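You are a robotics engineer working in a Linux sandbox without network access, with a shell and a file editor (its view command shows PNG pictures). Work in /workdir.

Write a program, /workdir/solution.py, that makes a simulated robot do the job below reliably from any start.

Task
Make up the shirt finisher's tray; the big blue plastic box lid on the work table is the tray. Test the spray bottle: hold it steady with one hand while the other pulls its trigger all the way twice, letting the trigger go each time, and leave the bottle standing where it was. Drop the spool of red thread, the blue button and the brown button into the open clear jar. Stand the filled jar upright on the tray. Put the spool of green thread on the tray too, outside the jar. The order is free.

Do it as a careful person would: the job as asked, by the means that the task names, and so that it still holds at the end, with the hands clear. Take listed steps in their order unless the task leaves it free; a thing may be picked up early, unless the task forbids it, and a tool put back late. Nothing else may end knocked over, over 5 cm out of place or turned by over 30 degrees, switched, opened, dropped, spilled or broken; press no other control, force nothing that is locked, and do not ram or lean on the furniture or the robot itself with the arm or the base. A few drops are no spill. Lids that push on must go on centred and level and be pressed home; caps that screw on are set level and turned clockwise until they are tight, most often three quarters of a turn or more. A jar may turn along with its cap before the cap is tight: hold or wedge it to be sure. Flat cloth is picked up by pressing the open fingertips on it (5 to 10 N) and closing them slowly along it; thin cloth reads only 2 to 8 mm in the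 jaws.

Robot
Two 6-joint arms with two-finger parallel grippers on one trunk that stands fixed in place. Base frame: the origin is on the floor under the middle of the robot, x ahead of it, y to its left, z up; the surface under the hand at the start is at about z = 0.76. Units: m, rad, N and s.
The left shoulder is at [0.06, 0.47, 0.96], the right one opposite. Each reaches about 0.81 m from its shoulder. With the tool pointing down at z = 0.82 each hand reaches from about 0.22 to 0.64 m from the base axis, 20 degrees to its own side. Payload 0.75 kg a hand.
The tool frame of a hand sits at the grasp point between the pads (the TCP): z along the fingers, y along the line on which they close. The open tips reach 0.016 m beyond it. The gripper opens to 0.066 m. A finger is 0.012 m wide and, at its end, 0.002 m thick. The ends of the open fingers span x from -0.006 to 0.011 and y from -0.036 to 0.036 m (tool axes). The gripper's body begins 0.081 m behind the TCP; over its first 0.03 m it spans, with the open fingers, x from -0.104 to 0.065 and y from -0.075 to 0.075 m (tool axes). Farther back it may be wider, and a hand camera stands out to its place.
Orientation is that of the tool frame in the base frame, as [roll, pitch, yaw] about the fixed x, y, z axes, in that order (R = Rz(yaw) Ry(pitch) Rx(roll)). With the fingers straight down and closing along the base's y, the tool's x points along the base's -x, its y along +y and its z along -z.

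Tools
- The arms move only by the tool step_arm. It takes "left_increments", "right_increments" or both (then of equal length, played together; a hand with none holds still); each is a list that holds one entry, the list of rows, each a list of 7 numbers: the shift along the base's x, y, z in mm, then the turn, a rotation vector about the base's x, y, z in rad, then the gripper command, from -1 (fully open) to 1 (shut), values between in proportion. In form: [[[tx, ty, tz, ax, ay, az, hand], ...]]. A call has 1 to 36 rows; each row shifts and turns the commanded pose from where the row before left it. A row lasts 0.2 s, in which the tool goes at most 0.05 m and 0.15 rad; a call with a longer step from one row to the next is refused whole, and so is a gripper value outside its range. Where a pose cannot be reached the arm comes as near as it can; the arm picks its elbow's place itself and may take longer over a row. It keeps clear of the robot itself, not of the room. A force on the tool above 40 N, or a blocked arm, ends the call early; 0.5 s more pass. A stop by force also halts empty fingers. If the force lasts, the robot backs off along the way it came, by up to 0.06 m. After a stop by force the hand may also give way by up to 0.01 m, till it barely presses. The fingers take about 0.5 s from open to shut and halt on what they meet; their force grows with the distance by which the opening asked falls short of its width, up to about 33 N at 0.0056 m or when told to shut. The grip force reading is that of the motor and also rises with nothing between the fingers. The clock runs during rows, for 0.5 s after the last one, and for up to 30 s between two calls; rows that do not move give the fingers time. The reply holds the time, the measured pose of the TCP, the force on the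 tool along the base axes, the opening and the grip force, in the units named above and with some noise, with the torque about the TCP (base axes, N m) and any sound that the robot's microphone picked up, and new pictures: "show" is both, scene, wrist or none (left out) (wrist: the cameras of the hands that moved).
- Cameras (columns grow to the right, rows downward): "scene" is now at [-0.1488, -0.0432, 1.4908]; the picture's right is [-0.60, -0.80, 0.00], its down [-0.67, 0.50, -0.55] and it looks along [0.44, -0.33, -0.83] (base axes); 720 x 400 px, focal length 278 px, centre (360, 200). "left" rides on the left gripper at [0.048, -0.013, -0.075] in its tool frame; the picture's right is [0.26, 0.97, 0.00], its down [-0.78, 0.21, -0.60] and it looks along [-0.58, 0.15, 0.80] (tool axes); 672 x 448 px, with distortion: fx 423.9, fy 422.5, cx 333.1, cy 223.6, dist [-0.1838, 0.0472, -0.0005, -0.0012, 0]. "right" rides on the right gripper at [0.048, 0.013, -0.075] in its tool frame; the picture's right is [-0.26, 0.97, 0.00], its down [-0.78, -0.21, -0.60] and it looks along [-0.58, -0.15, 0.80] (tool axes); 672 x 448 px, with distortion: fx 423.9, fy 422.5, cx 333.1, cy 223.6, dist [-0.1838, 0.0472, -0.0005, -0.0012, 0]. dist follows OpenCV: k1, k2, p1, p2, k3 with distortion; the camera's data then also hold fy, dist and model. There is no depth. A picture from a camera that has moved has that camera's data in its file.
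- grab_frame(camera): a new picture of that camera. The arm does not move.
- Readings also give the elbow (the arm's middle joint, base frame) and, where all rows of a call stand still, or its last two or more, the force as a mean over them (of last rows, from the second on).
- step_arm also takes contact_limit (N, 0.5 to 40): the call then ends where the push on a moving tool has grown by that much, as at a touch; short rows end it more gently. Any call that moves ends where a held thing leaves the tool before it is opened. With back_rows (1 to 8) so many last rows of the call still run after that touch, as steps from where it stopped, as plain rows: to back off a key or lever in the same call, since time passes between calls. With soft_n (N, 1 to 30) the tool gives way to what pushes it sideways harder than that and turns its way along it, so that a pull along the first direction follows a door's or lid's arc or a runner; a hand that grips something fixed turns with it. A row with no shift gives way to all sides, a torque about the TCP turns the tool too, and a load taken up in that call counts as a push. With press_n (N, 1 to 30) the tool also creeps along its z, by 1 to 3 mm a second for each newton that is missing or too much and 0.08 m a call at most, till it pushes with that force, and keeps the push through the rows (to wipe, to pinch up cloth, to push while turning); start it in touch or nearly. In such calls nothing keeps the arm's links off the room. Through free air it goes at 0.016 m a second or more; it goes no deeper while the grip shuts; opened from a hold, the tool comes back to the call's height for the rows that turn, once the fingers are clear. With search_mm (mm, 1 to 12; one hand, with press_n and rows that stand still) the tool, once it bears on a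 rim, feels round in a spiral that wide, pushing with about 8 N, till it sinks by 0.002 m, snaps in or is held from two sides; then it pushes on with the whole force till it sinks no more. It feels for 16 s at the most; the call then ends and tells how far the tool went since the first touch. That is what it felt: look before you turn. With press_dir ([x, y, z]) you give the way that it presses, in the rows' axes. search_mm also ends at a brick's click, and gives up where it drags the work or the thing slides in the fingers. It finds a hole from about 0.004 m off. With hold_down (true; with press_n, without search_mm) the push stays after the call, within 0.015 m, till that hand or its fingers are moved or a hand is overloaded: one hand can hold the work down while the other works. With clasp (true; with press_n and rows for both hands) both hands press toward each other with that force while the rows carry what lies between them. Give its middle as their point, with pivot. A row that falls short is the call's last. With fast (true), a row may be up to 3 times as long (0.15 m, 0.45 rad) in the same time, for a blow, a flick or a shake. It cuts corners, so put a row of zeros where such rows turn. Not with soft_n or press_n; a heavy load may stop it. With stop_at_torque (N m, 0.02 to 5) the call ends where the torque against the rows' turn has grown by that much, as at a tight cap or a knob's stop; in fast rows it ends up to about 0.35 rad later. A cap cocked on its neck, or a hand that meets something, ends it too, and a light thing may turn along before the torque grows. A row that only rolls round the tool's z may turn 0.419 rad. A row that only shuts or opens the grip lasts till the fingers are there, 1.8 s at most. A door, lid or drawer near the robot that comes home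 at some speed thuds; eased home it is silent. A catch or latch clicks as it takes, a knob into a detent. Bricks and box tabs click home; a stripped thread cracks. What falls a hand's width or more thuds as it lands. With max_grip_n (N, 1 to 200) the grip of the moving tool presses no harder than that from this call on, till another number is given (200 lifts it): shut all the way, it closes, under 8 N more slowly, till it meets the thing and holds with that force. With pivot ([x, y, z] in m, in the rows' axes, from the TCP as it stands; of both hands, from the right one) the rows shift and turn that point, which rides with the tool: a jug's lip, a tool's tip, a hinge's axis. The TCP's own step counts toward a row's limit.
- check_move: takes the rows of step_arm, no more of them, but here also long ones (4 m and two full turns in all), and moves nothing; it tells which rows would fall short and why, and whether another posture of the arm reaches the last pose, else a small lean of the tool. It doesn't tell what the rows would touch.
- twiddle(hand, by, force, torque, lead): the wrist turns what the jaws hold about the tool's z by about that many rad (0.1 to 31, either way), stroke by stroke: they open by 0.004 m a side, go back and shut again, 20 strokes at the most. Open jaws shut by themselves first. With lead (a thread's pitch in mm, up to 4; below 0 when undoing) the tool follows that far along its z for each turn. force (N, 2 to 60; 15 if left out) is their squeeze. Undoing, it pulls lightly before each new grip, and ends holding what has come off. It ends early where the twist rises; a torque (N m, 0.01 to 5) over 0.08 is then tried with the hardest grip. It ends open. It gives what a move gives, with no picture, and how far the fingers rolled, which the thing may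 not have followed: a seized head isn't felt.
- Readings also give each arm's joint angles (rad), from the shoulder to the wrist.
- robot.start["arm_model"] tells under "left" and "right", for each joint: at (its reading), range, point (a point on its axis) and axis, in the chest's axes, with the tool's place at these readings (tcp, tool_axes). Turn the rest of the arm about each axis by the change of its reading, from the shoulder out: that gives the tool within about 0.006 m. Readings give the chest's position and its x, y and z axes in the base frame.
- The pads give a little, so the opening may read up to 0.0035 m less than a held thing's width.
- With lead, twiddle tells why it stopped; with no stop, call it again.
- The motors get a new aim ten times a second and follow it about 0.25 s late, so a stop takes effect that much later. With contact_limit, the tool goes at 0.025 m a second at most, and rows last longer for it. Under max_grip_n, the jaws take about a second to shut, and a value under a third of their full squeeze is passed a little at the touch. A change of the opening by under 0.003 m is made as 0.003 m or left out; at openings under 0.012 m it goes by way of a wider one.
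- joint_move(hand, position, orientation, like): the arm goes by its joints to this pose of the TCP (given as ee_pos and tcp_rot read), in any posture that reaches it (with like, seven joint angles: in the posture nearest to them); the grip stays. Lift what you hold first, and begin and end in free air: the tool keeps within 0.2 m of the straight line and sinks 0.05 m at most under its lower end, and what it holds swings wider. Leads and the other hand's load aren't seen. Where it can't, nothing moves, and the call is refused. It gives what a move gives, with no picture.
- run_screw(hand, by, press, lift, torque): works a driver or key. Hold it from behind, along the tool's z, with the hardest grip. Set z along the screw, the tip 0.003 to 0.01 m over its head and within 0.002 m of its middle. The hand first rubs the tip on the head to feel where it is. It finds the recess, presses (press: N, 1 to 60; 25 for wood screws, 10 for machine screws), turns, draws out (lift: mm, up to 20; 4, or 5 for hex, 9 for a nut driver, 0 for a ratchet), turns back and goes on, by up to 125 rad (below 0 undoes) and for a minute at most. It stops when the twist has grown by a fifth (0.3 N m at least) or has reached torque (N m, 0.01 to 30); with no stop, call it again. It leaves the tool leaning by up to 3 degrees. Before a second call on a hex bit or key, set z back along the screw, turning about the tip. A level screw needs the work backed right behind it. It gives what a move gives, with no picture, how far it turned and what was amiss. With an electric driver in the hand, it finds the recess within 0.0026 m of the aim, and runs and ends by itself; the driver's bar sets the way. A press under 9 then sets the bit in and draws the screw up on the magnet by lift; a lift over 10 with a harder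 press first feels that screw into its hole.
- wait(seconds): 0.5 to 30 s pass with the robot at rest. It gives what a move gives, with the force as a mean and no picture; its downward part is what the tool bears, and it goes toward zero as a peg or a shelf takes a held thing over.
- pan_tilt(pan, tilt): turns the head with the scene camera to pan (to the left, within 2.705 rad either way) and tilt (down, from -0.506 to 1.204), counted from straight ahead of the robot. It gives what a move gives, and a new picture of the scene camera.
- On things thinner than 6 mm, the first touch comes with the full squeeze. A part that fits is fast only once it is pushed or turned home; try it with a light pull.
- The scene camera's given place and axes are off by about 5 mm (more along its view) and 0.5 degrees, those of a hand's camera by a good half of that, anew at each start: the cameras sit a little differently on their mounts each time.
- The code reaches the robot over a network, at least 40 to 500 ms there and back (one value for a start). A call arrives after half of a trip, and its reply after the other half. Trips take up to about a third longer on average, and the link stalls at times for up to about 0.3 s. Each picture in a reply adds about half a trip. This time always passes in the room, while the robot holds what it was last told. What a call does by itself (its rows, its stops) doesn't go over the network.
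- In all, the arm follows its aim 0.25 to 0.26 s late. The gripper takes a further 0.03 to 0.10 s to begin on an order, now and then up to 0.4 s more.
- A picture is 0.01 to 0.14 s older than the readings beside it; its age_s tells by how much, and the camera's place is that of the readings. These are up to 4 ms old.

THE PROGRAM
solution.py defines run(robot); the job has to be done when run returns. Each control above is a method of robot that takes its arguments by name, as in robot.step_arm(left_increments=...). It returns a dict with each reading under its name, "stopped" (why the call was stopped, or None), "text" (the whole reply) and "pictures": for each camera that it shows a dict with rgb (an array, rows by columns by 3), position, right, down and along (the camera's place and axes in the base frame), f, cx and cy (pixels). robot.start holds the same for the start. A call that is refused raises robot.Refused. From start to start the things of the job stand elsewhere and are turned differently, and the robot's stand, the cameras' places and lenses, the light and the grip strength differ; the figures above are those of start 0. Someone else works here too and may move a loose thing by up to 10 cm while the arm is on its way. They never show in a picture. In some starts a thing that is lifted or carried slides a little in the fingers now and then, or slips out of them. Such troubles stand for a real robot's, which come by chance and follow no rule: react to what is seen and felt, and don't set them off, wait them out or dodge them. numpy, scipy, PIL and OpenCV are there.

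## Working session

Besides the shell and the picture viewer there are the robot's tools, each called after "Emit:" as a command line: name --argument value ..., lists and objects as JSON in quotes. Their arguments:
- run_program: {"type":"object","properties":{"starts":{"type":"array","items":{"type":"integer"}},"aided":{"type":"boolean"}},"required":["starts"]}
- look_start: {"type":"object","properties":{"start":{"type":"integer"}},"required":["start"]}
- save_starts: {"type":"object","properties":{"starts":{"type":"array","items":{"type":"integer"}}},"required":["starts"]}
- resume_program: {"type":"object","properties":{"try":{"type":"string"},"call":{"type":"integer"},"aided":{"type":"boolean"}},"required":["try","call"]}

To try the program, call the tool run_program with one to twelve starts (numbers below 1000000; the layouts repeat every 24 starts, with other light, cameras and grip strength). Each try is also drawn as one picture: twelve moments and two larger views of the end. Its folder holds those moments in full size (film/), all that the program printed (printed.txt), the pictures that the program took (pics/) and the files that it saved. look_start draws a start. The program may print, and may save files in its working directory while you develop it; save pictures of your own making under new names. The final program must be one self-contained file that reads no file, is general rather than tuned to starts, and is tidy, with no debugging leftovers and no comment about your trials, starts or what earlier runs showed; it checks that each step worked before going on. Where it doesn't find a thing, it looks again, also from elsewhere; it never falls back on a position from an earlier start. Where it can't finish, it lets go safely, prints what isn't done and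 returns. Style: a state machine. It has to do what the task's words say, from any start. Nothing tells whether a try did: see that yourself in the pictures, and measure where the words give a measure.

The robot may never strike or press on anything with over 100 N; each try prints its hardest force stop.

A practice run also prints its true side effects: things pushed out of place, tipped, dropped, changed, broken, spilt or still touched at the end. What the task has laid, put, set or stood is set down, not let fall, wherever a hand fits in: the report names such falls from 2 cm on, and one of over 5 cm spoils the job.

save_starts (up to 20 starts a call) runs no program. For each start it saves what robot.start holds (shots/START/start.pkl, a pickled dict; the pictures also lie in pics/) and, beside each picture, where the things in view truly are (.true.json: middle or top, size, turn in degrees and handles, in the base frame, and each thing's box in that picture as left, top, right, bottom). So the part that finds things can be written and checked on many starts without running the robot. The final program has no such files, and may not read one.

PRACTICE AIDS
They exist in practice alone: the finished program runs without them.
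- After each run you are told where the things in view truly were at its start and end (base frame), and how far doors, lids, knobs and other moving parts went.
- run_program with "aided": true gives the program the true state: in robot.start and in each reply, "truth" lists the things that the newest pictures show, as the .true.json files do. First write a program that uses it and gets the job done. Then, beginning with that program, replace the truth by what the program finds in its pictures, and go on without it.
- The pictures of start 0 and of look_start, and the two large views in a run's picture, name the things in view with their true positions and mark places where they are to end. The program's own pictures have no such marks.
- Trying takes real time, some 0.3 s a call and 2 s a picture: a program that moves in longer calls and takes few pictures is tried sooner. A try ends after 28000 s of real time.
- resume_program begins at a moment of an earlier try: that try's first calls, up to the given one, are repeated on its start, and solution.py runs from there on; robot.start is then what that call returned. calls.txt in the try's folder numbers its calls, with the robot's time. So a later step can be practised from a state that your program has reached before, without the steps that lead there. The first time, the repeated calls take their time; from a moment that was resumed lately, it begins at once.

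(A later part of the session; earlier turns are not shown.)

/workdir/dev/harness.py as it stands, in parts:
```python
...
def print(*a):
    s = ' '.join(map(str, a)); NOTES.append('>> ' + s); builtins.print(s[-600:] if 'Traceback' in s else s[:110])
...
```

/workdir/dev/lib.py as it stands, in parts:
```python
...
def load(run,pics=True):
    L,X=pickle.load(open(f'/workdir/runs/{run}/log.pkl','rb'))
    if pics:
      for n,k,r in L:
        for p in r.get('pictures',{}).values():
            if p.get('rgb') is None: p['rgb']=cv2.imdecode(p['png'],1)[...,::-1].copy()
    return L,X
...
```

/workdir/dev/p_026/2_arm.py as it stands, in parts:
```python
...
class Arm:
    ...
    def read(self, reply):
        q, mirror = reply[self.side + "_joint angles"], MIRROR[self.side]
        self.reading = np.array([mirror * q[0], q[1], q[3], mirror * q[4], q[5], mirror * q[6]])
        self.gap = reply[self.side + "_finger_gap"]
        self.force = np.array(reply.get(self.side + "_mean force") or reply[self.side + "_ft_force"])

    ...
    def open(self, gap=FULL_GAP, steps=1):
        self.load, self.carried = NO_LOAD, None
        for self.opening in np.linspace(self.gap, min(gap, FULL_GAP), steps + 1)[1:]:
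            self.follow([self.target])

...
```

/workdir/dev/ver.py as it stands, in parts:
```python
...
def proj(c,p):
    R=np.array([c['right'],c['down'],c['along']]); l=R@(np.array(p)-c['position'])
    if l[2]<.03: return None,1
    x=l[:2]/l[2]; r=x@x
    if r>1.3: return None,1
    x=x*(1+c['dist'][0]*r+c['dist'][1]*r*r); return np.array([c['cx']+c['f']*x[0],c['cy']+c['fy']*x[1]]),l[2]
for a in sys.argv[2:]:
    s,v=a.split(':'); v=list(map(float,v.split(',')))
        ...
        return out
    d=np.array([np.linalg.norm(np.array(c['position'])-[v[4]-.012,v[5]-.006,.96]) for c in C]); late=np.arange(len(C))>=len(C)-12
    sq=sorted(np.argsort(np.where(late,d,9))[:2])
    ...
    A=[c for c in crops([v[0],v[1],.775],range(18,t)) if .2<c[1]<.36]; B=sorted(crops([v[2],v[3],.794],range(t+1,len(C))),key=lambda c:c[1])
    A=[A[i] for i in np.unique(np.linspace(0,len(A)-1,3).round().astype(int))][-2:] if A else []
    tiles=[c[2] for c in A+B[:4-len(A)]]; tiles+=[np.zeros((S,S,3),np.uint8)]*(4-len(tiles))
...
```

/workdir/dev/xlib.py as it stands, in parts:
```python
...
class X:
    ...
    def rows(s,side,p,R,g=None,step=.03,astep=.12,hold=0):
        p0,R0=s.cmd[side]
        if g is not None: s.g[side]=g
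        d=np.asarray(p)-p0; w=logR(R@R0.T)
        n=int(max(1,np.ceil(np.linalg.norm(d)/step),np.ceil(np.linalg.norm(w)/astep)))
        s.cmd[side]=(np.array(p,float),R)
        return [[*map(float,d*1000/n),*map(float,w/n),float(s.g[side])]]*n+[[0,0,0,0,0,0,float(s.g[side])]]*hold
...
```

View /workdir/dev/m.png

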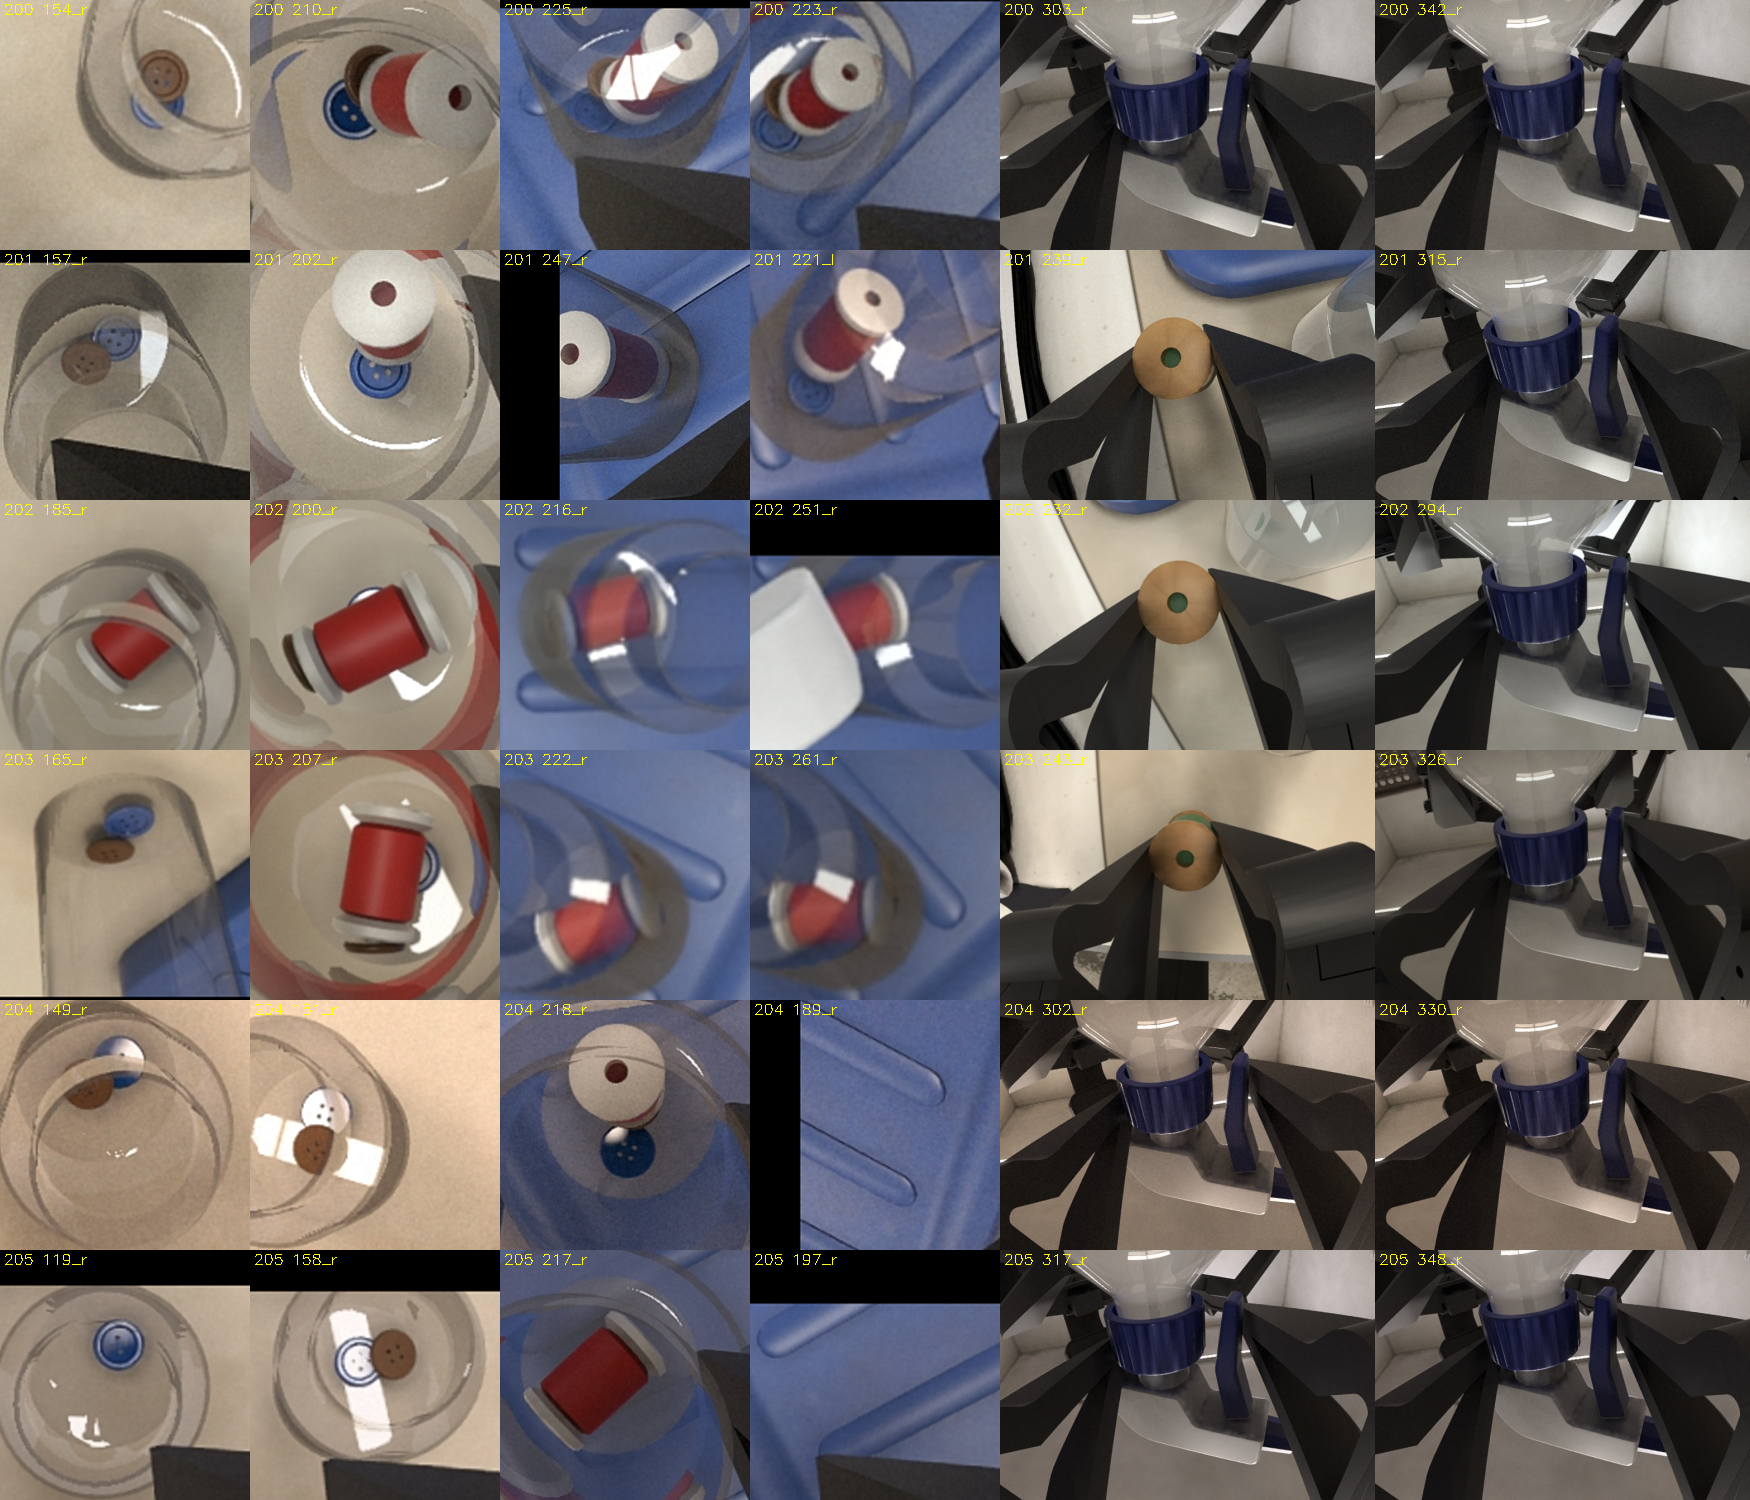

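Emit:
run_program --starts '[206,207,208,209,210,211]'

```text
start 206: the program ran to its end; ended at 724 s after 310 calls; force stops 0; side effects: none; picture: runs/028_start206/film.png
truly, at the start (base frame, m): spray bottle middle [0.41, -0.06, 0.86], turned -180.0 degrees; spray trigger middle [0.375, -0.079, 0.967], turned to -0.0 degrees (shut 0.0, open 20.0); thread spool middle [0.294, -0.056, 0.781], turned -137.0 degrees; pin jar middle [0.396, -0.174, 0.826], turned -139.0 degrees; button middle [0.265, -0.122, 0.762], turned -97.0 degrees; button middle [0.278, -0.265, 0.762], turned 151.0 degrees; box lid middle [0.6, -0.14, 0.772], turned -90.0 degrees; thread spool middle [0.377, 0.01, 0.781], turned 164.0 degrees; spray head middle [0.398, -0.064, 0.892], turned 180.0 degrees; cloth offcut middle [0.249, 0.147, 0.761], its own corners [[0.234, 0.176, 0.76], [0.227, 0.093, 0.76], [0.269, 0.107, 0.761], [0.264, 0.207, 0.761]], 100% lying open; folded white shirt middle [0.417, 0.29, 0.795], its own corners (two of the hem, then the upper outer ends) [[0.584, 0.317, 0.792], [0.581, 0.262, 0.793], [0.52, 0.307, 0.791], [0.516, 0.264, 0.796]], the middle of its top edge [0.606, 0.287, 0.789], 26% lying open; stiff black shirt middle [0.445, 0.278, 0.766], turned -89.0 degrees; tag string middle [0.541, 0.247, 0.802]; stiff black shirt middle [0.458, 0.31, 0.779], turned -87.0 degrees; hang tag middle [0.516, 0.304, 0.803], its own corners [[0.55, 0.269, 0.8], [0.528, 0.351, 0.8], [0.483, 0.339, 0.803], [0.505, 0.257, 0.803]], 100% lying open
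truly, at the end (base frame, m): spray bottle middle [0.416, -0.057, 0.86], turned -180.0 degrees; spray trigger middle [0.381, -0.076, 0.967], turned to -0.0 degrees (shut 0.0, open 20.0); thread spool middle [0.542, -0.104, 0.799], turned 68.0 degrees; pin jar middle [0.54, -0.11, 0.845], turned -140.0 degrees; button middle [0.566, -0.114, 0.795], turned 72.0 degrees; box lid middle [0.6, -0.14, 0.772], turned -90.0 degrees; thread spool middle [0.526, -0.222, 0.801], turned 150.0 degrees; iron heat dial middle [0.307, 0.507, 0.853], turned to 0.0 degrees (shut 0.0, open 270.0); iron middle [0.3, 0.505, 0.867], turned -166.0 degrees; folded white shirt middle [0.417, 0.29, 0.795], its own corners (two of the hem, then the upper outer ends) [[0.584, 0.317, 0.792], [0.581, 0.262, 0.793], [0.52, 0.307, 0.791], [0.516, 0.264, 0.796]], the middle of its top edge [0.606, 0.287, 0.789], 26% lying open; stiff black shirt middle [0.458, 0.31, 0.779], turned -87.0 degrees; hang tag middle [0.516, 0.304, 0.803], its own corners [[0.55, 0.269, 0.8], [0.528, 0.351, 0.8], [0.483, 0.339, 0.803], [0.505, 0.257, 0.803]], 100% lying open; stiff black shirt middle [0.445, 0.278, 0.766], turned -89.0 degrees
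truly, parts that move: spray trigger turns from 0 (shut) to 20 (open) degrees: -0 at the start, -0 to 20 on the way, -0 at the end; iron heat dial turns from 0 (shut) to 270 (open) degrees: 0 at the start, 0 to 0 on the way, 0 at the end
The job is done.

start 207: the program ran to its end; ended at 622 s after 315 calls; force stops 0; side effects: none; picture: runs/028_start207/film.png
truly, at the start (base frame, m): spray bottle middle [0.41, -0.06, 0.86], turned 180.0 degrees; spray trigger middle [0.375, -0.079, 0.967], turned to -0.0 degrees (shut 0.0, open 20.0); thread spool middle [0.311, -0.234, 0.781], turned 49.0 degrees; pin jar middle [0.4, -0.19, 0.826], turned -90.0 degrees; button middle [0.29, -0.117, 0.762], turned 142.0 degrees; button middle [0.244, -0.214, 0.762], turned 8.0 degrees; box lid middle [0.6, -0.14, 0.772], turned -90.0 degrees; thread spool middle [0.321, -0.005, 0.781], turned 169.0 degrees; iron heat dial middle [0.307, 0.507, 0.853], turned to 0.0 degrees (shut 0.0, open 270.0); iron middle [0.3, 0.505, 0.867], turned -166.0 degrees; spray head middle [0.398, -0.064, 0.892], turned 180.0 degrees; folded white shirt middle [0.417, 0.289, 0.795], its own corners (two of the hem, then the upper outer ends) [[0.585, 0.317, 0.792], [0.581, 0.262, 0.793], [0.52, 0.307, 0.791], [0.516, 0.264, 0.796]], the middle of its top edge [0.607, 0.287, 0.789], 26% lying open; hang tag middle [0.516, 0.304, 0.803], its own corners [[0.55, 0.269, 0.8], [0.528, 0.351, 0.8], [0.483, 0.339, 0.803], [0.505, 0.257, 0.803]], 100% lying open; stiff black shirt middle [0.458, 0.31, 0.779], turned -87.0 degrees; tag string middle [0.541, 0.247, 0.802]
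truly, at the end (base frame, m): spray bottle middle [0.413, -0.063, 0.86], turned -179.0 degrees; spray trigger middle [0.378, -0.082, 0.967], turned to -0.0 degrees (shut 0.0, open 20.0); thread spool middle [0.537, -0.109, 0.797], turned 41.0 degrees; pin jar middle [0.54, -0.111, 0.845], turned -172.0 degrees; box lid middle [0.6, -0.14, 0.772], turned -90.0 degrees; thread spool middle [0.524, -0.225, 0.801], turned -161.0 degrees; iron heat dial middle [0.307, 0.507, 0.853], turned to 0.0 degrees (shut 0.0, open 270.0); iron middle [0.3, 0.505, 0.867], turned -166.0 degrees; folded white shirt middle [0.417, 0.289, 0.795], its own corners (two of the hem, then the upper outer ends) [[0.585, 0.317, 0.792], [0.581, 0.262, 0.793], [0.52, 0.307, 0.791], [0.516, 0.264, 0.796]], the middle of its top edge [0.607, 0.287, 0.789], 26% lying open; stiff black shirt middle [0.458, 0.31, 0.779], turned -87.0 degrees; hang tag middle [0.516, 0.304, 0.803], its own corners [[0.55, 0.269, 0.8], [0.528, 0.351, 0.8], [0.483, 0.339, 0.803], [0.505, 0.257, 0.803]], 100% lying open; stiff black shirt middle [0.445, 0.278, 0.766], turned -89.0 degrees
truly, parts that move: spray trigger turns from 0 (shut) to 20 (open) degrees: -0 at the start, -0 to 20 on the way, -0 at the end; iron heat dial turns from 0 (shut) to 270 (open) degrees: 0 at the start, 0 to 0 on the way, 0 at the end
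The job is done.

start 208: the program ran to its end; ended at 723 s after 318 calls; force stops 0; side effects: none; picture: runs/028_start208/film.png
truly, at the start (base frame, m): spray bottle middle [0.41, -0.06, 0.86], turned -180.0 degrees; spray trigger middle [0.375, -0.079, 0.967], turned to -0.0 degrees (shut 0.0, open 20.0); thread spool middle [0.31, -0.074, 0.781], turned -81.0 degrees; pin jar middle [0.356, -0.211, 0.826], turned -169.0 degrees; button middle [0.281, -0.259, 0.762], turned 76.0 degrees; button middle [0.261, -0.191, 0.762], turned 1.0 degrees; box lid middle [0.6, -0.14, 0.772], turned -90.0 degrees; thread spool middle [0.342, 0.017, 0.781], turned -16.0 degrees; spray head middle [0.398, -0.064, 0.892], turned 180.0 degrees; cloth offcut middle [0.249, 0.147, 0.761], its own corners [[0.234, 0.176, 0.76], [0.227, 0.093, 0.76], [0.269, 0.107, 0.761], [0.264, 0.207, 0.761]], 100% lying open; folded white shirt middle [0.417, 0.29, 0.795], its own corners (two of the hem, then the upper outer ends) [[0.584, 0.317, 0.792], [0.581, 0.262, 0.793], [0.52, 0.307, 0.791], [0.516, 0.264, 0.796]], the middle of its top edge [0.606, 0.287, 0.789], 26% lying open; stiff black shirt middle [0.445, 0.278, 0.766], turned -89.0 degrees
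truly, at the end (base frame, m): spray bottle middle [0.415, -0.057, 0.86], turned -173.0 degrees; spray trigger middle [0.383, -0.08, 0.967], turned to -0.0 degrees (shut 0.0, open 20.0); thread spool middle [0.555, -0.12, 0.809], turned 126.0 degrees; pin jar middle [0.544, -0.114, 0.845], turned 49.0 degrees; button middle [0.534, -0.111, 0.785], turned -49.0 degrees; box lid middle [0.6, -0.14, 0.772], turned -90.0 degrees; thread spool middle [0.523, -0.227, 0.801], turned -17.0 degrees; iron middle [0.3, 0.505, 0.867], turned -166.0 degrees; folded white shirt middle [0.417, 0.29, 0.795], its own corners (two of the hem, then the upper outer ends) [[0.584, 0.317, 0.792], [0.581, 0.262, 0.793], [0.52, 0.307, 0.791], [0.516, 0.264, 0.796]], the middle of its top edge [0.606, 0.287, 0.789], 26% lying open; stiff black shirt middle [0.458, 0.31, 0.779], turned -87.0 degrees; hang tag middle [0.516, 0.304, 0.803], its own corners [[0.55, 0.269, 0.8], [0.528, 0.351, 0.8], [0.483, 0.339, 0.803], [0.505, 0.257, 0.803]], 100% lying open; stiff black shirt middle [0.445, 0.278, 0.766], turned -89.0 degrees
truly, parts that move: spray trigger turns from 0 (shut) to 20 (open) degrees: -0 at the start, -0 to 20 on the way, -0 at the end; iron heat dial turns from 0 (shut) to 270 (open) degrees: 0 at the start, 0 to 0 on the way, 0 at the end
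green spool: the right hand touched something on its way
The job is done.

start 209: the program ran to its end; ended at 760 s after 361 calls; force stops 0; side effects: none; picture: runs/028_start209/film.png
truly, at the start (base frame, m): spray bottle middle [0.41, -0.06, 0.86], turned 180.0 degrees; spray trigger middle [0.375, -0.079, 0.967], turned to -0.0 degrees (shut 0.0, open 20.0); thread spool middle [0.311, 0.032, 0.781], turned -28.0 degrees; pin jar middle [0.349, -0.309, 0.826], turned -147.0 degrees; button middle [0.274, -0.229, 0.762], turned 106.0 degrees; button middle [0.416, -0.257, 0.762], turned 36.0 degrees; box lid middle [0.6, -0.14, 0.772], turned -90.0 degrees; thread spool middle [0.251, -0.009, 0.781], turned 17.0 degrees; spray head middle [0.398, -0.064, 0.892], turned 180.0 degrees; cloth offcut middle [0.249, 0.147, 0.761], its own corners [[0.234, 0.176, 0.76], [0.227, 0.093, 0.76], [0.269, 0.107, 0.761], [0.264, 0.207, 0.761]], 100% lying open; folded white shirt middle [0.417, 0.289, 0.795], its own corners (two of the hem, then the upper outer ends) [[0.585, 0.317, 0.792], [0.581, 0.262, 0.793], [0.52, 0.307, 0.791], [0.516, 0.264, 0.796]], the middle of its top edge [0.607, 0.287, 0.789], 26% lying open; stiff black shirt middle [0.445, 0.278, 0.766], turned -89.0 degrees
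truly, at the end (base frame, m): spray bottle middle [0.409, -0.061, 0.86], turned -177.0 degrees; spray trigger middle [0.375, -0.081, 0.967], turned to -0.0 degrees (shut 0.0, open 20.0); thread spool middle [0.556, -0.108, 0.808], turned -90.0 degrees; pin jar middle [0.542, -0.107, 0.845], turned 91.0 degrees; button middle [0.554, -0.091, 0.785], turned 13.0 degrees; button middle [0.527, -0.103, 0.785], turned -93.0 degrees; box lid middle [0.6, -0.14, 0.772], turned -90.0 degrees; thread spool middle [0.526, -0.224, 0.801], turned -28.0 degrees; iron heat dial middle [0.307, 0.507, 0.853], turned to 0.0 degrees (shut 0.0, open 270.0); iron middle [0.3, 0.505, 0.867], turned -166.0 degrees; folded white shirt middle [0.417, 0.289, 0.795], its own corners (two of the hem, then the upper outer ends) [[0.585, 0.317, 0.792], [0.581, 0.262, 0.793], [0.52, 0.307, 0.791], [0.516, 0.264, 0.796]], the middle of its top edge [0.607, 0.287, 0.789], 26% lying open; stiff black shirt middle [0.458, 0.31, 0.779], turned -87.0 degrees; hang tag middle [0.516, 0.304, 0.803], its own corners [[0.55, 0.269, 0.8], [0.528, 0.351, 0.8], [0.483, 0.339, 0.803], [0.505, 0.257, 0.803]], 100% lying open
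truly, parts that move: spray trigger turns from 0 (shut) to 20 (open) degrees: -0 at the start, -0 to 20 on the way, -0 at the end; iron heat dial turns from 0 (shut) to 270 (open) degrees: 0 at the start, 0 to 0 on the way, 0 at the end
The job is done.

start 210: the program ran to its end; ended at 840 s after 343 calls; force stops 0; side effects: none; picture: runs/028_start210/film.png
truly, at the start (base frame, m): spray bottle middle [0.41, -0.06, 0.86], turned 180.0 degrees; spray trigger middle [0.375, -0.079, 0.967], turned to -0.0 degrees (shut 0.0, open 20.0); thread spool middle [0.242, -0.106, 0.781], turned -14.0 degrees; pin jar middle [0.376, -0.164, 0.826], turned -5.0 degrees; button middle [0.307, -0.181, 0.762], turned 170.0 degrees; button middle [0.337, -0.324, 0.762], turned -107.0 degrees; box lid middle [0.6, -0.14, 0.772], turned -90.0 degrees; thread spool middle [0.397, 0.01, 0.781], turned 62.0 degrees; spray head middle [0.398, -0.064, 0.892], turned 180.0 degrees; cloth offcut middle [0.249, 0.147, 0.761], its own corners [[0.234, 0.176, 0.76], [0.227, 0.093, 0.76], [0.269, 0.107, 0.761], [0.264, 0.207, 0.761]], 100% lying open; folded white shirt middle [0.417, 0.289, 0.795], its own corners (two of the hem, then the upper outer ends) [[0.585, 0.317, 0.792], [0.581, 0.262, 0.793], [0.52, 0.307, 0.791], [0.516, 0.264, 0.796]], the middle of its top edge [0.607, 0.287, 0.789], 26% lying open; stiff black shirt middle [0.445, 0.278, 0.766], turned -89.0 degrees; tag string middle [0.541, 0.247, 0.802]; stiff black shirt middle [0.458, 0.31, 0.779], turned -87.0 degrees; hang tag middle [0.516, 0.304, 0.803], its own corners [[0.55, 0.269, 0.8], [0.528, 0.351, 0.8], [0.483, 0.339, 0.803], [0.505, 0.257, 0.803]], 100% lying open
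truly, at the end (base frame, m): spray bottle middle [0.416, -0.059, 0.86], turned -180.0 degrees; spray trigger middle [0.38, -0.078, 0.967], turned to -0.0 degrees (shut 0.0, open 20.0); thread spool middle [0.535, -0.107, 0.798], turned 145.0 degrees; pin jar middle [0.536, -0.112, 0.845], turned -100.0 degrees; button middle [0.556, -0.118, 0.785], turned -82.0 degrees; button middle [0.511, -0.108, 0.794], turned 131.0 degrees; box lid middle [0.6, -0.14, 0.772], turned -90.0 degrees; thread spool middle [0.521, -0.227, 0.801], turned 63.0 degrees; iron heat dial middle [0.307, 0.507, 0.853], turned to 0.0 degrees (shut 0.0, open 270.0); iron middle [0.3, 0.505, 0.867], turned -166.0 degrees; folded white shirt middle [0.417, 0.289, 0.795], its own corners (two of the hem, then the upper outer ends) [[0.585, 0.317, 0.792], [0.581, 0.262, 0.793], [0.52, 0.307, 0.791], [0.516, 0.264, 0.796]], the middle of its top edge [0.607, 0.287, 0.789], 26% lying open; stiff black shirt middle [0.458, 0.31, 0.779], turned -87.0 degrees; hang tag middle [0.516, 0.304, 0.803], its own corners [[0.55, 0.269, 0.8], [0.528, 0.351, 0.8], [0.483, 0.339, 0.803], [0.505, 0.257, 0.803]], 100% lying open
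truly, parts that move: spray trigger turns from 0 (shut) to 20 (open) degrees: -0 at the start, -0 to 20 on the way, -0 at the end; iron heat dial turns from 0 (shut) to 270 (open) degrees: 0 at the start, 0 to 0 on the way, 0 at the end
brown button: it is no longer where it was
green spool: the right hand touched something on its way
The job is done.

start 211: the program ran to its end; ended at 770 s after 390 calls; force stops 0; side effects: none; picture: runs/028_start211/film.png
truly, at the start (base frame, m): spray bottle middle [0.41, -0.26, 0.86], turned 180.0 degrees; spray trigger middle [0.375, -0.279, 0.967], turned to -0.0 degrees (shut 0.0, open 20.0); thread spool middle [0.304, -0.409, 0.781], turned -119.0 degrees; pin jar middle [0.393, -0.465, 0.826], turned -132.0 degrees; button middle [0.309, -0.523, 0.762], turned 59.0 degrees; button middle [0.313, -0.468, 0.762], turned 8.0 degrees; box lid middle [0.6, -0.34, 0.772], turned -90.0 degrees; thread spool middle [0.319, -0.312, 0.781], turned 84.0 degrees; spray head middle [0.398, -0.264, 0.892], turned 180.0 degrees; iron heat dial middle [0.307, 0.307, 0.853], turned to 0.0 degrees (shut 0.0, open 270.0); iron middle [0.3, 0.305, 0.867], turned -166.0 degrees
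truly, at the end (base frame, m): spray bottle middle [0.412, -0.26, 0.86], turned 180.0 degrees; spray trigger middle [0.376, -0.279, 0.967], turned to -0.0 degrees (shut 0.0, open 20.0); thread spool middle [0.544, -0.322, 0.805], turned -45.0 degrees; pin jar middle [0.54, -0.309, 0.845], turned -159.0 degrees; button middle [0.521, -0.306, 0.785], turned 20.0 degrees; button middle [0.555, -0.294, 0.785], turned 130.0 degrees; box lid middle [0.6, -0.34, 0.772], turned -90.0 degrees; thread spool middle [0.527, -0.429, 0.801], turned 39.0 degrees; spray head middle [0.4, -0.264, 0.892], turned 180.0 degrees; iron heat dial middle [0.307, 0.307, 0.853], turned to 0.0 degrees (shut 0.0, open 270.0); iron middle [0.3, 0.305, 0.867], turned -166.0 degrees
truly, parts that move: spray trigger turns from 0 (shut) to 20 (open) degrees: -0 at the start, -0 to 20 on the way, -0 at the end; iron heat dial turns from 0 (shut) to 270 (open) degrees: 0 at the start, 0 to 0 on the way, 0 at the end
spray test: the trigger is not where it should be
The job is done.
```

```bash
cd /workdir/dev; python3 - <<'E'
s=open('ver.py').read()
old=s[s.index("    d=np.array([np.linalg.norm(np.array(c['position'])-[v[4]"):s.index("    on=[k")]
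new='''    def navy(k):
        im=I(k)[60:330,150:480].astype(int); return ((im[...,0]-im[...,1]>14)&(abs(im[...,2]-im[...,1])<12)).sum()
    sq=sorted(sorted(range(len(C)-22,len(C)),key=navy)[-2:])
'''
open('ver.py','w').write(s.replace(old,new).replace("A=[A[i] for i in np.unique(np.linspace(0,len(A)-1,3).round().astype(int))][-2:] if A else []","A=[A[i] for i in np.unique(np.linspace(0,len(A)-1,5).round().astype(int))][-3:] if A else []"))
E
python3 ver.py 027 201:.278,-.12,.533,-.167,.41,-.06 202:.33,-.241,.536,-.103,.41,-.11 203:.437,-.268,.587,-.123,.46,-.11; cp m.png m2.png
python3 ver.py 028 206:.396,-.174,.54,-.11,.41,-.06 207:.4,-.19,.54,-.111,.41,-.06 208:.356,-.211,.544,-.114,.41,-.06 209:.349,-.309,.542,-.107,.41,-.06 210:.376,-.164,.536,-.112,.41,-.06 211:.393,-.465,.54,-.309,.41,-.26
```

```text
(no output)
```

View /workdir/dev/m.png

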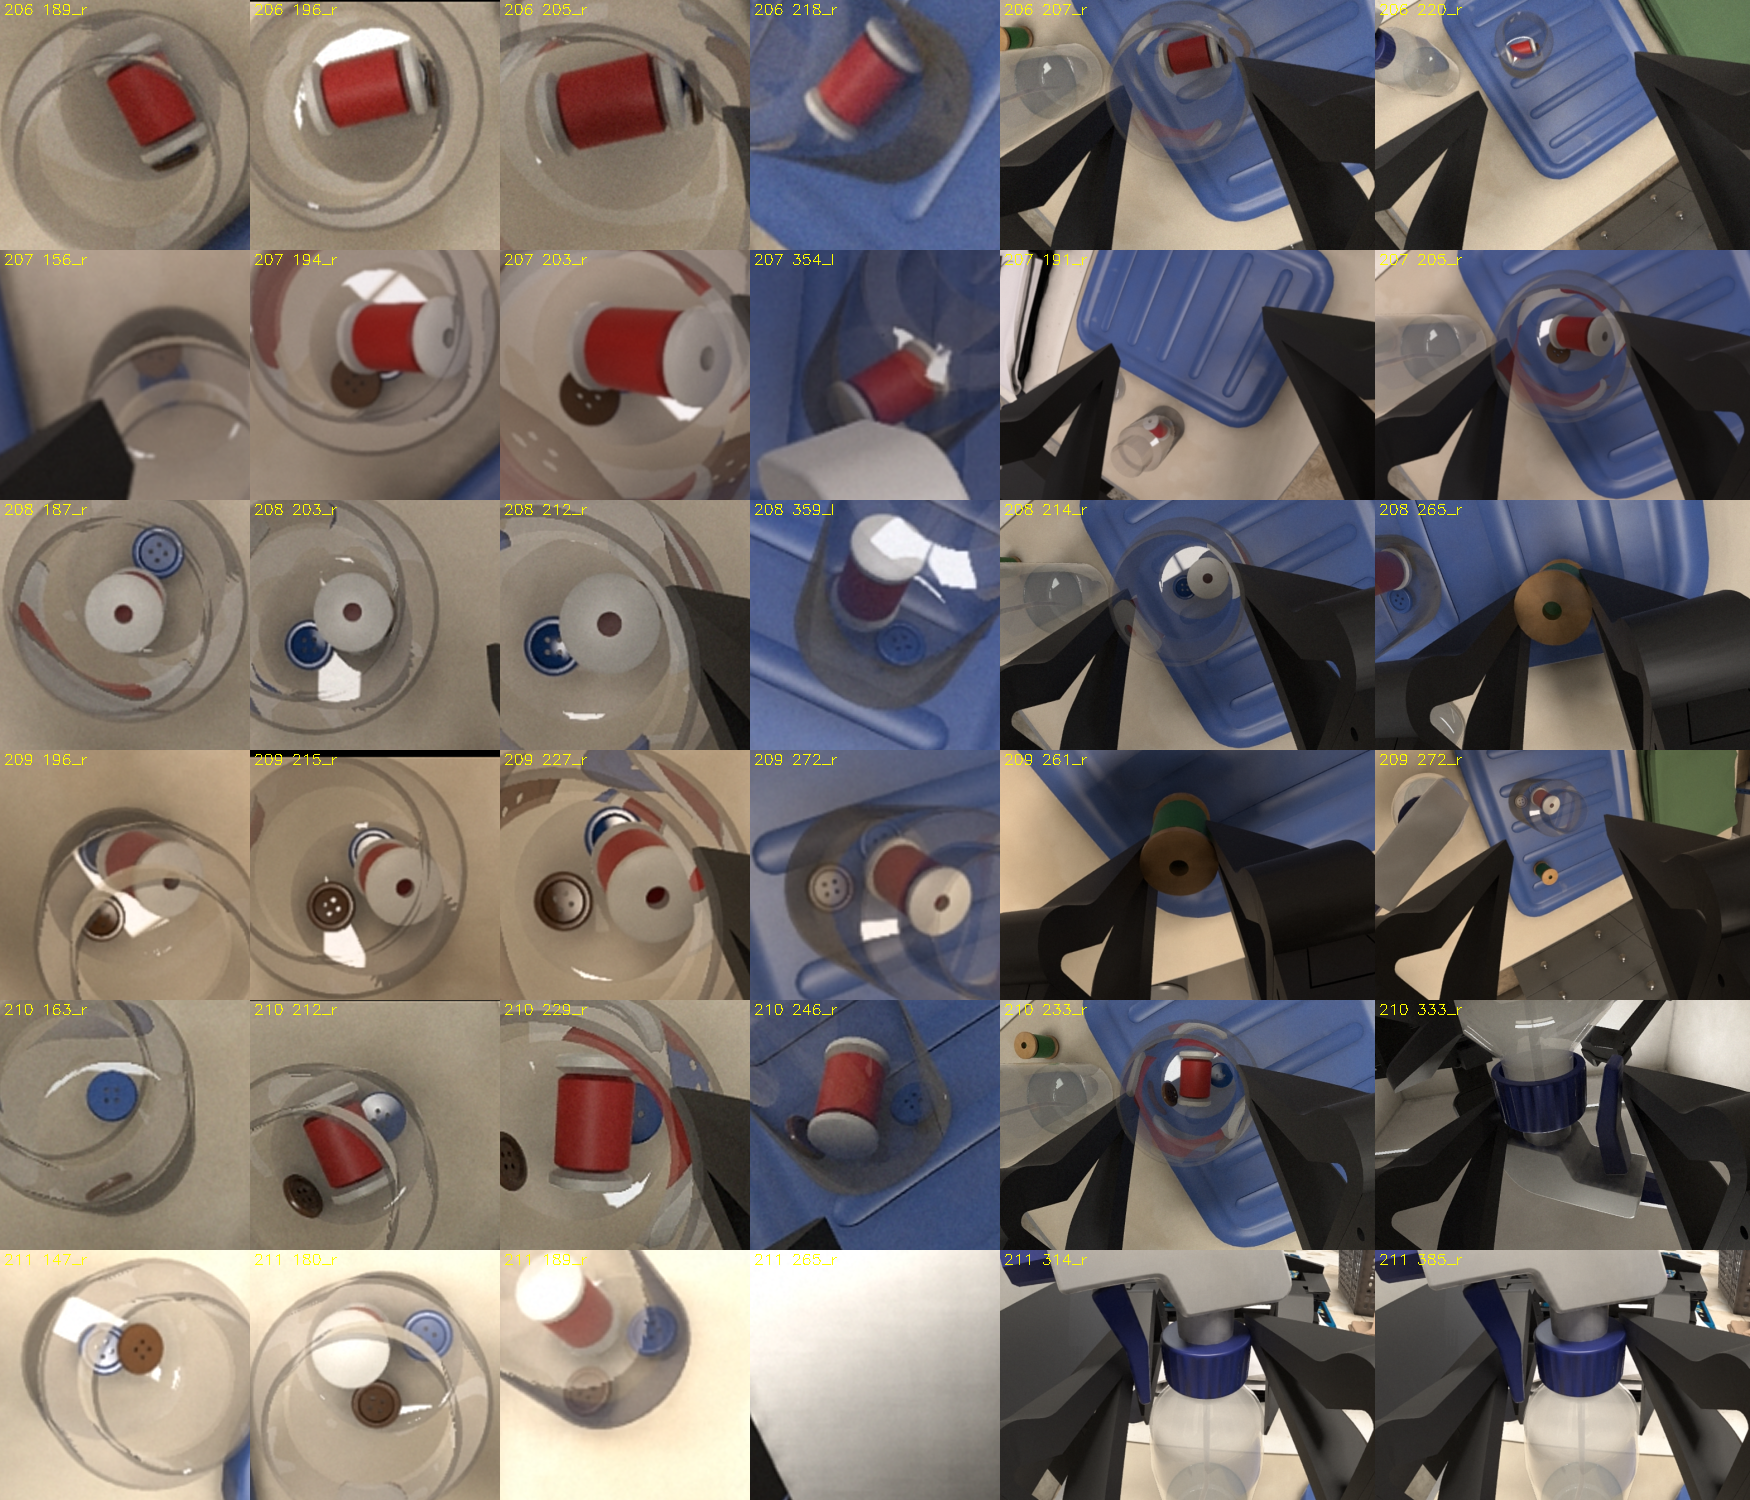

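View /workdir/dev/m2.png

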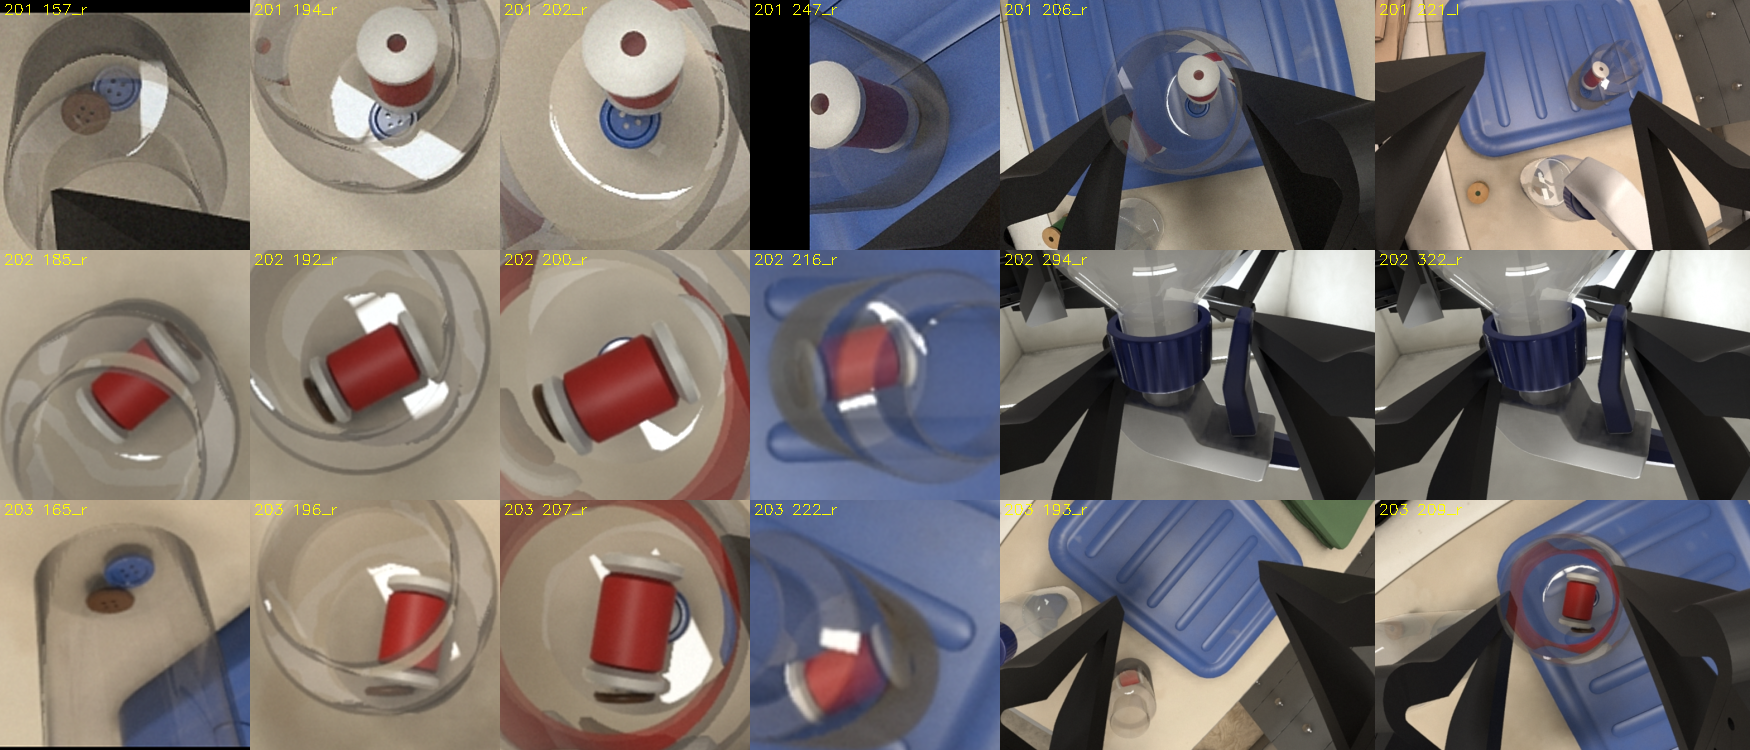

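```bash
cd /workdir/dev; cat > ver2.py <<'E'
"""ver2.py run:start:bx,by ... -> m.png: for each squeeze the picture before it and the one during it"""
import sys,glob,json,cv2,numpy as np
T=[]
for a in sys.argv[1:]:
    r,s,v=a.split(':'); b=np.r_[list(map(float,v.split(','))),.96]
    F=sorted(f for f in glob.glob(f'/workdir/runs/{r}_start{s}/pics/*.json') if 'scene' not in f and 'true' not in f); C=[json.load(open(f)) for f in F]
    d=np.array([b-c['position'] for c in C]); n=np.linalg.norm(d,axis=1); cs=(d*[c['along'] for c in C]).sum(1)/n
    ks=sorted(np.argsort(np.where(cs>.8,n,9))[:2]); print(s,n[ks].round(3),end='; ')
    for k in (ks[0],ks[1]-1,ks[1]):
        im=cv2.resize(cv2.imread(F[k][:-4]+'png'),(300,200),interpolation=cv2.INTER_AREA); cv2.putText(im,s+' '+F[k].split('/')[-1][:5],(3,14),0,.5,(0,255,255),1); T.append(im)
T+=[T[0]*0]*(-len(T)%6); cv2.imwrite('m.png',np.vstack([np.hstack(T[i:i+6]) for i in range(0,len(T),6)]))
E
python3 -c "
import json,numpy as np
c=json.load(open('/workdir/runs/028_start211/pics/314_right.json')); print(np.array(c['position'])+.1*np.array(c['along']))" > /tmp/p.txt; cat /tmp/p.txt
B=$(tr -d '[]' < /tmp/p.txt | awk '{print $1","$2}')
python3 ver2.py 027:200:.41,-.06 027:201:.41,-.06 027:202:.41,-.11 027:203:.46,-.11 027:204:.41,-.06 027:205:.41,-.06 028:206:.41,-.06 028:207:.41,-.06 028:208:.41,-.06 028:209:.41,-.06 028:210:.41,-.06 028:211:$B
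cat > ver3.py <<'E'
"""ver3.py run:start:jx,jy ... -> m2.png: all clear looks into the jar while it is being filled"""
import sys,glob,json,cv2,numpy as np
src=open('ver.py').read(); exec(src[src.index('S=250'):src.index('for a in sys')]); S=220
for a in sys.argv[1:]:
    r,s,v=a.split(':'); p=np.r_[list(map(float,v.split(','))),.768]; T=[]
    for f in sorted(f for f in glob.glob(f'/workdir/runs/{r}_start{s}/pics/*.json') if 'scene' not in f and 'true' not in f)[20:]:
        px,z=proj(json.load(open(f)),p)
        if px is None or not(25<px[0]<647 and 25<px[1]<423) or z>.37: continue
        m=S/2/(423*.05/z); im=cv2.warpAffine(cv2.imread(f[:-4]+'png'),np.array([[m,0,S/2-m*px[0]],[0,m,S/2-m*px[1]]]),(S,S),flags=cv2.INTER_CUBIC)
        if (im[50:-50,50:-50].max(2)<48).mean()<.15: cv2.putText(im,s+' '+f.split('/')[-1][:5],(3,14),0,.5,(0,255,255),1); T.append(im)
    rows.append(np.hstack((T+[T[0]*0]*8)[:8]))
cv2.imwrite('m2.png',np.vstack(rows))
E
python3 ver3.py 028:206:.396,-.174 028:208:.356,-.211 028:207:.4,-.19 027:202:.33,-.241
```

```text
[ 0.36141 -0.22239  0.94755]
200 [0.097 0.099]; 201 [0.103 0.1  ]; 202 [0.097 0.097]; 203 [0.095 0.095]; 204 [0.095 0.094]; 205 [0.096 0.097]; 206 [0.096 0.097]; 207 [0.101 0.101]; 208 [0.096 0.096]; 209 [0.097 0.083]; 210 [0.1   0.102]; 211 [0.093 0.091]; 
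```

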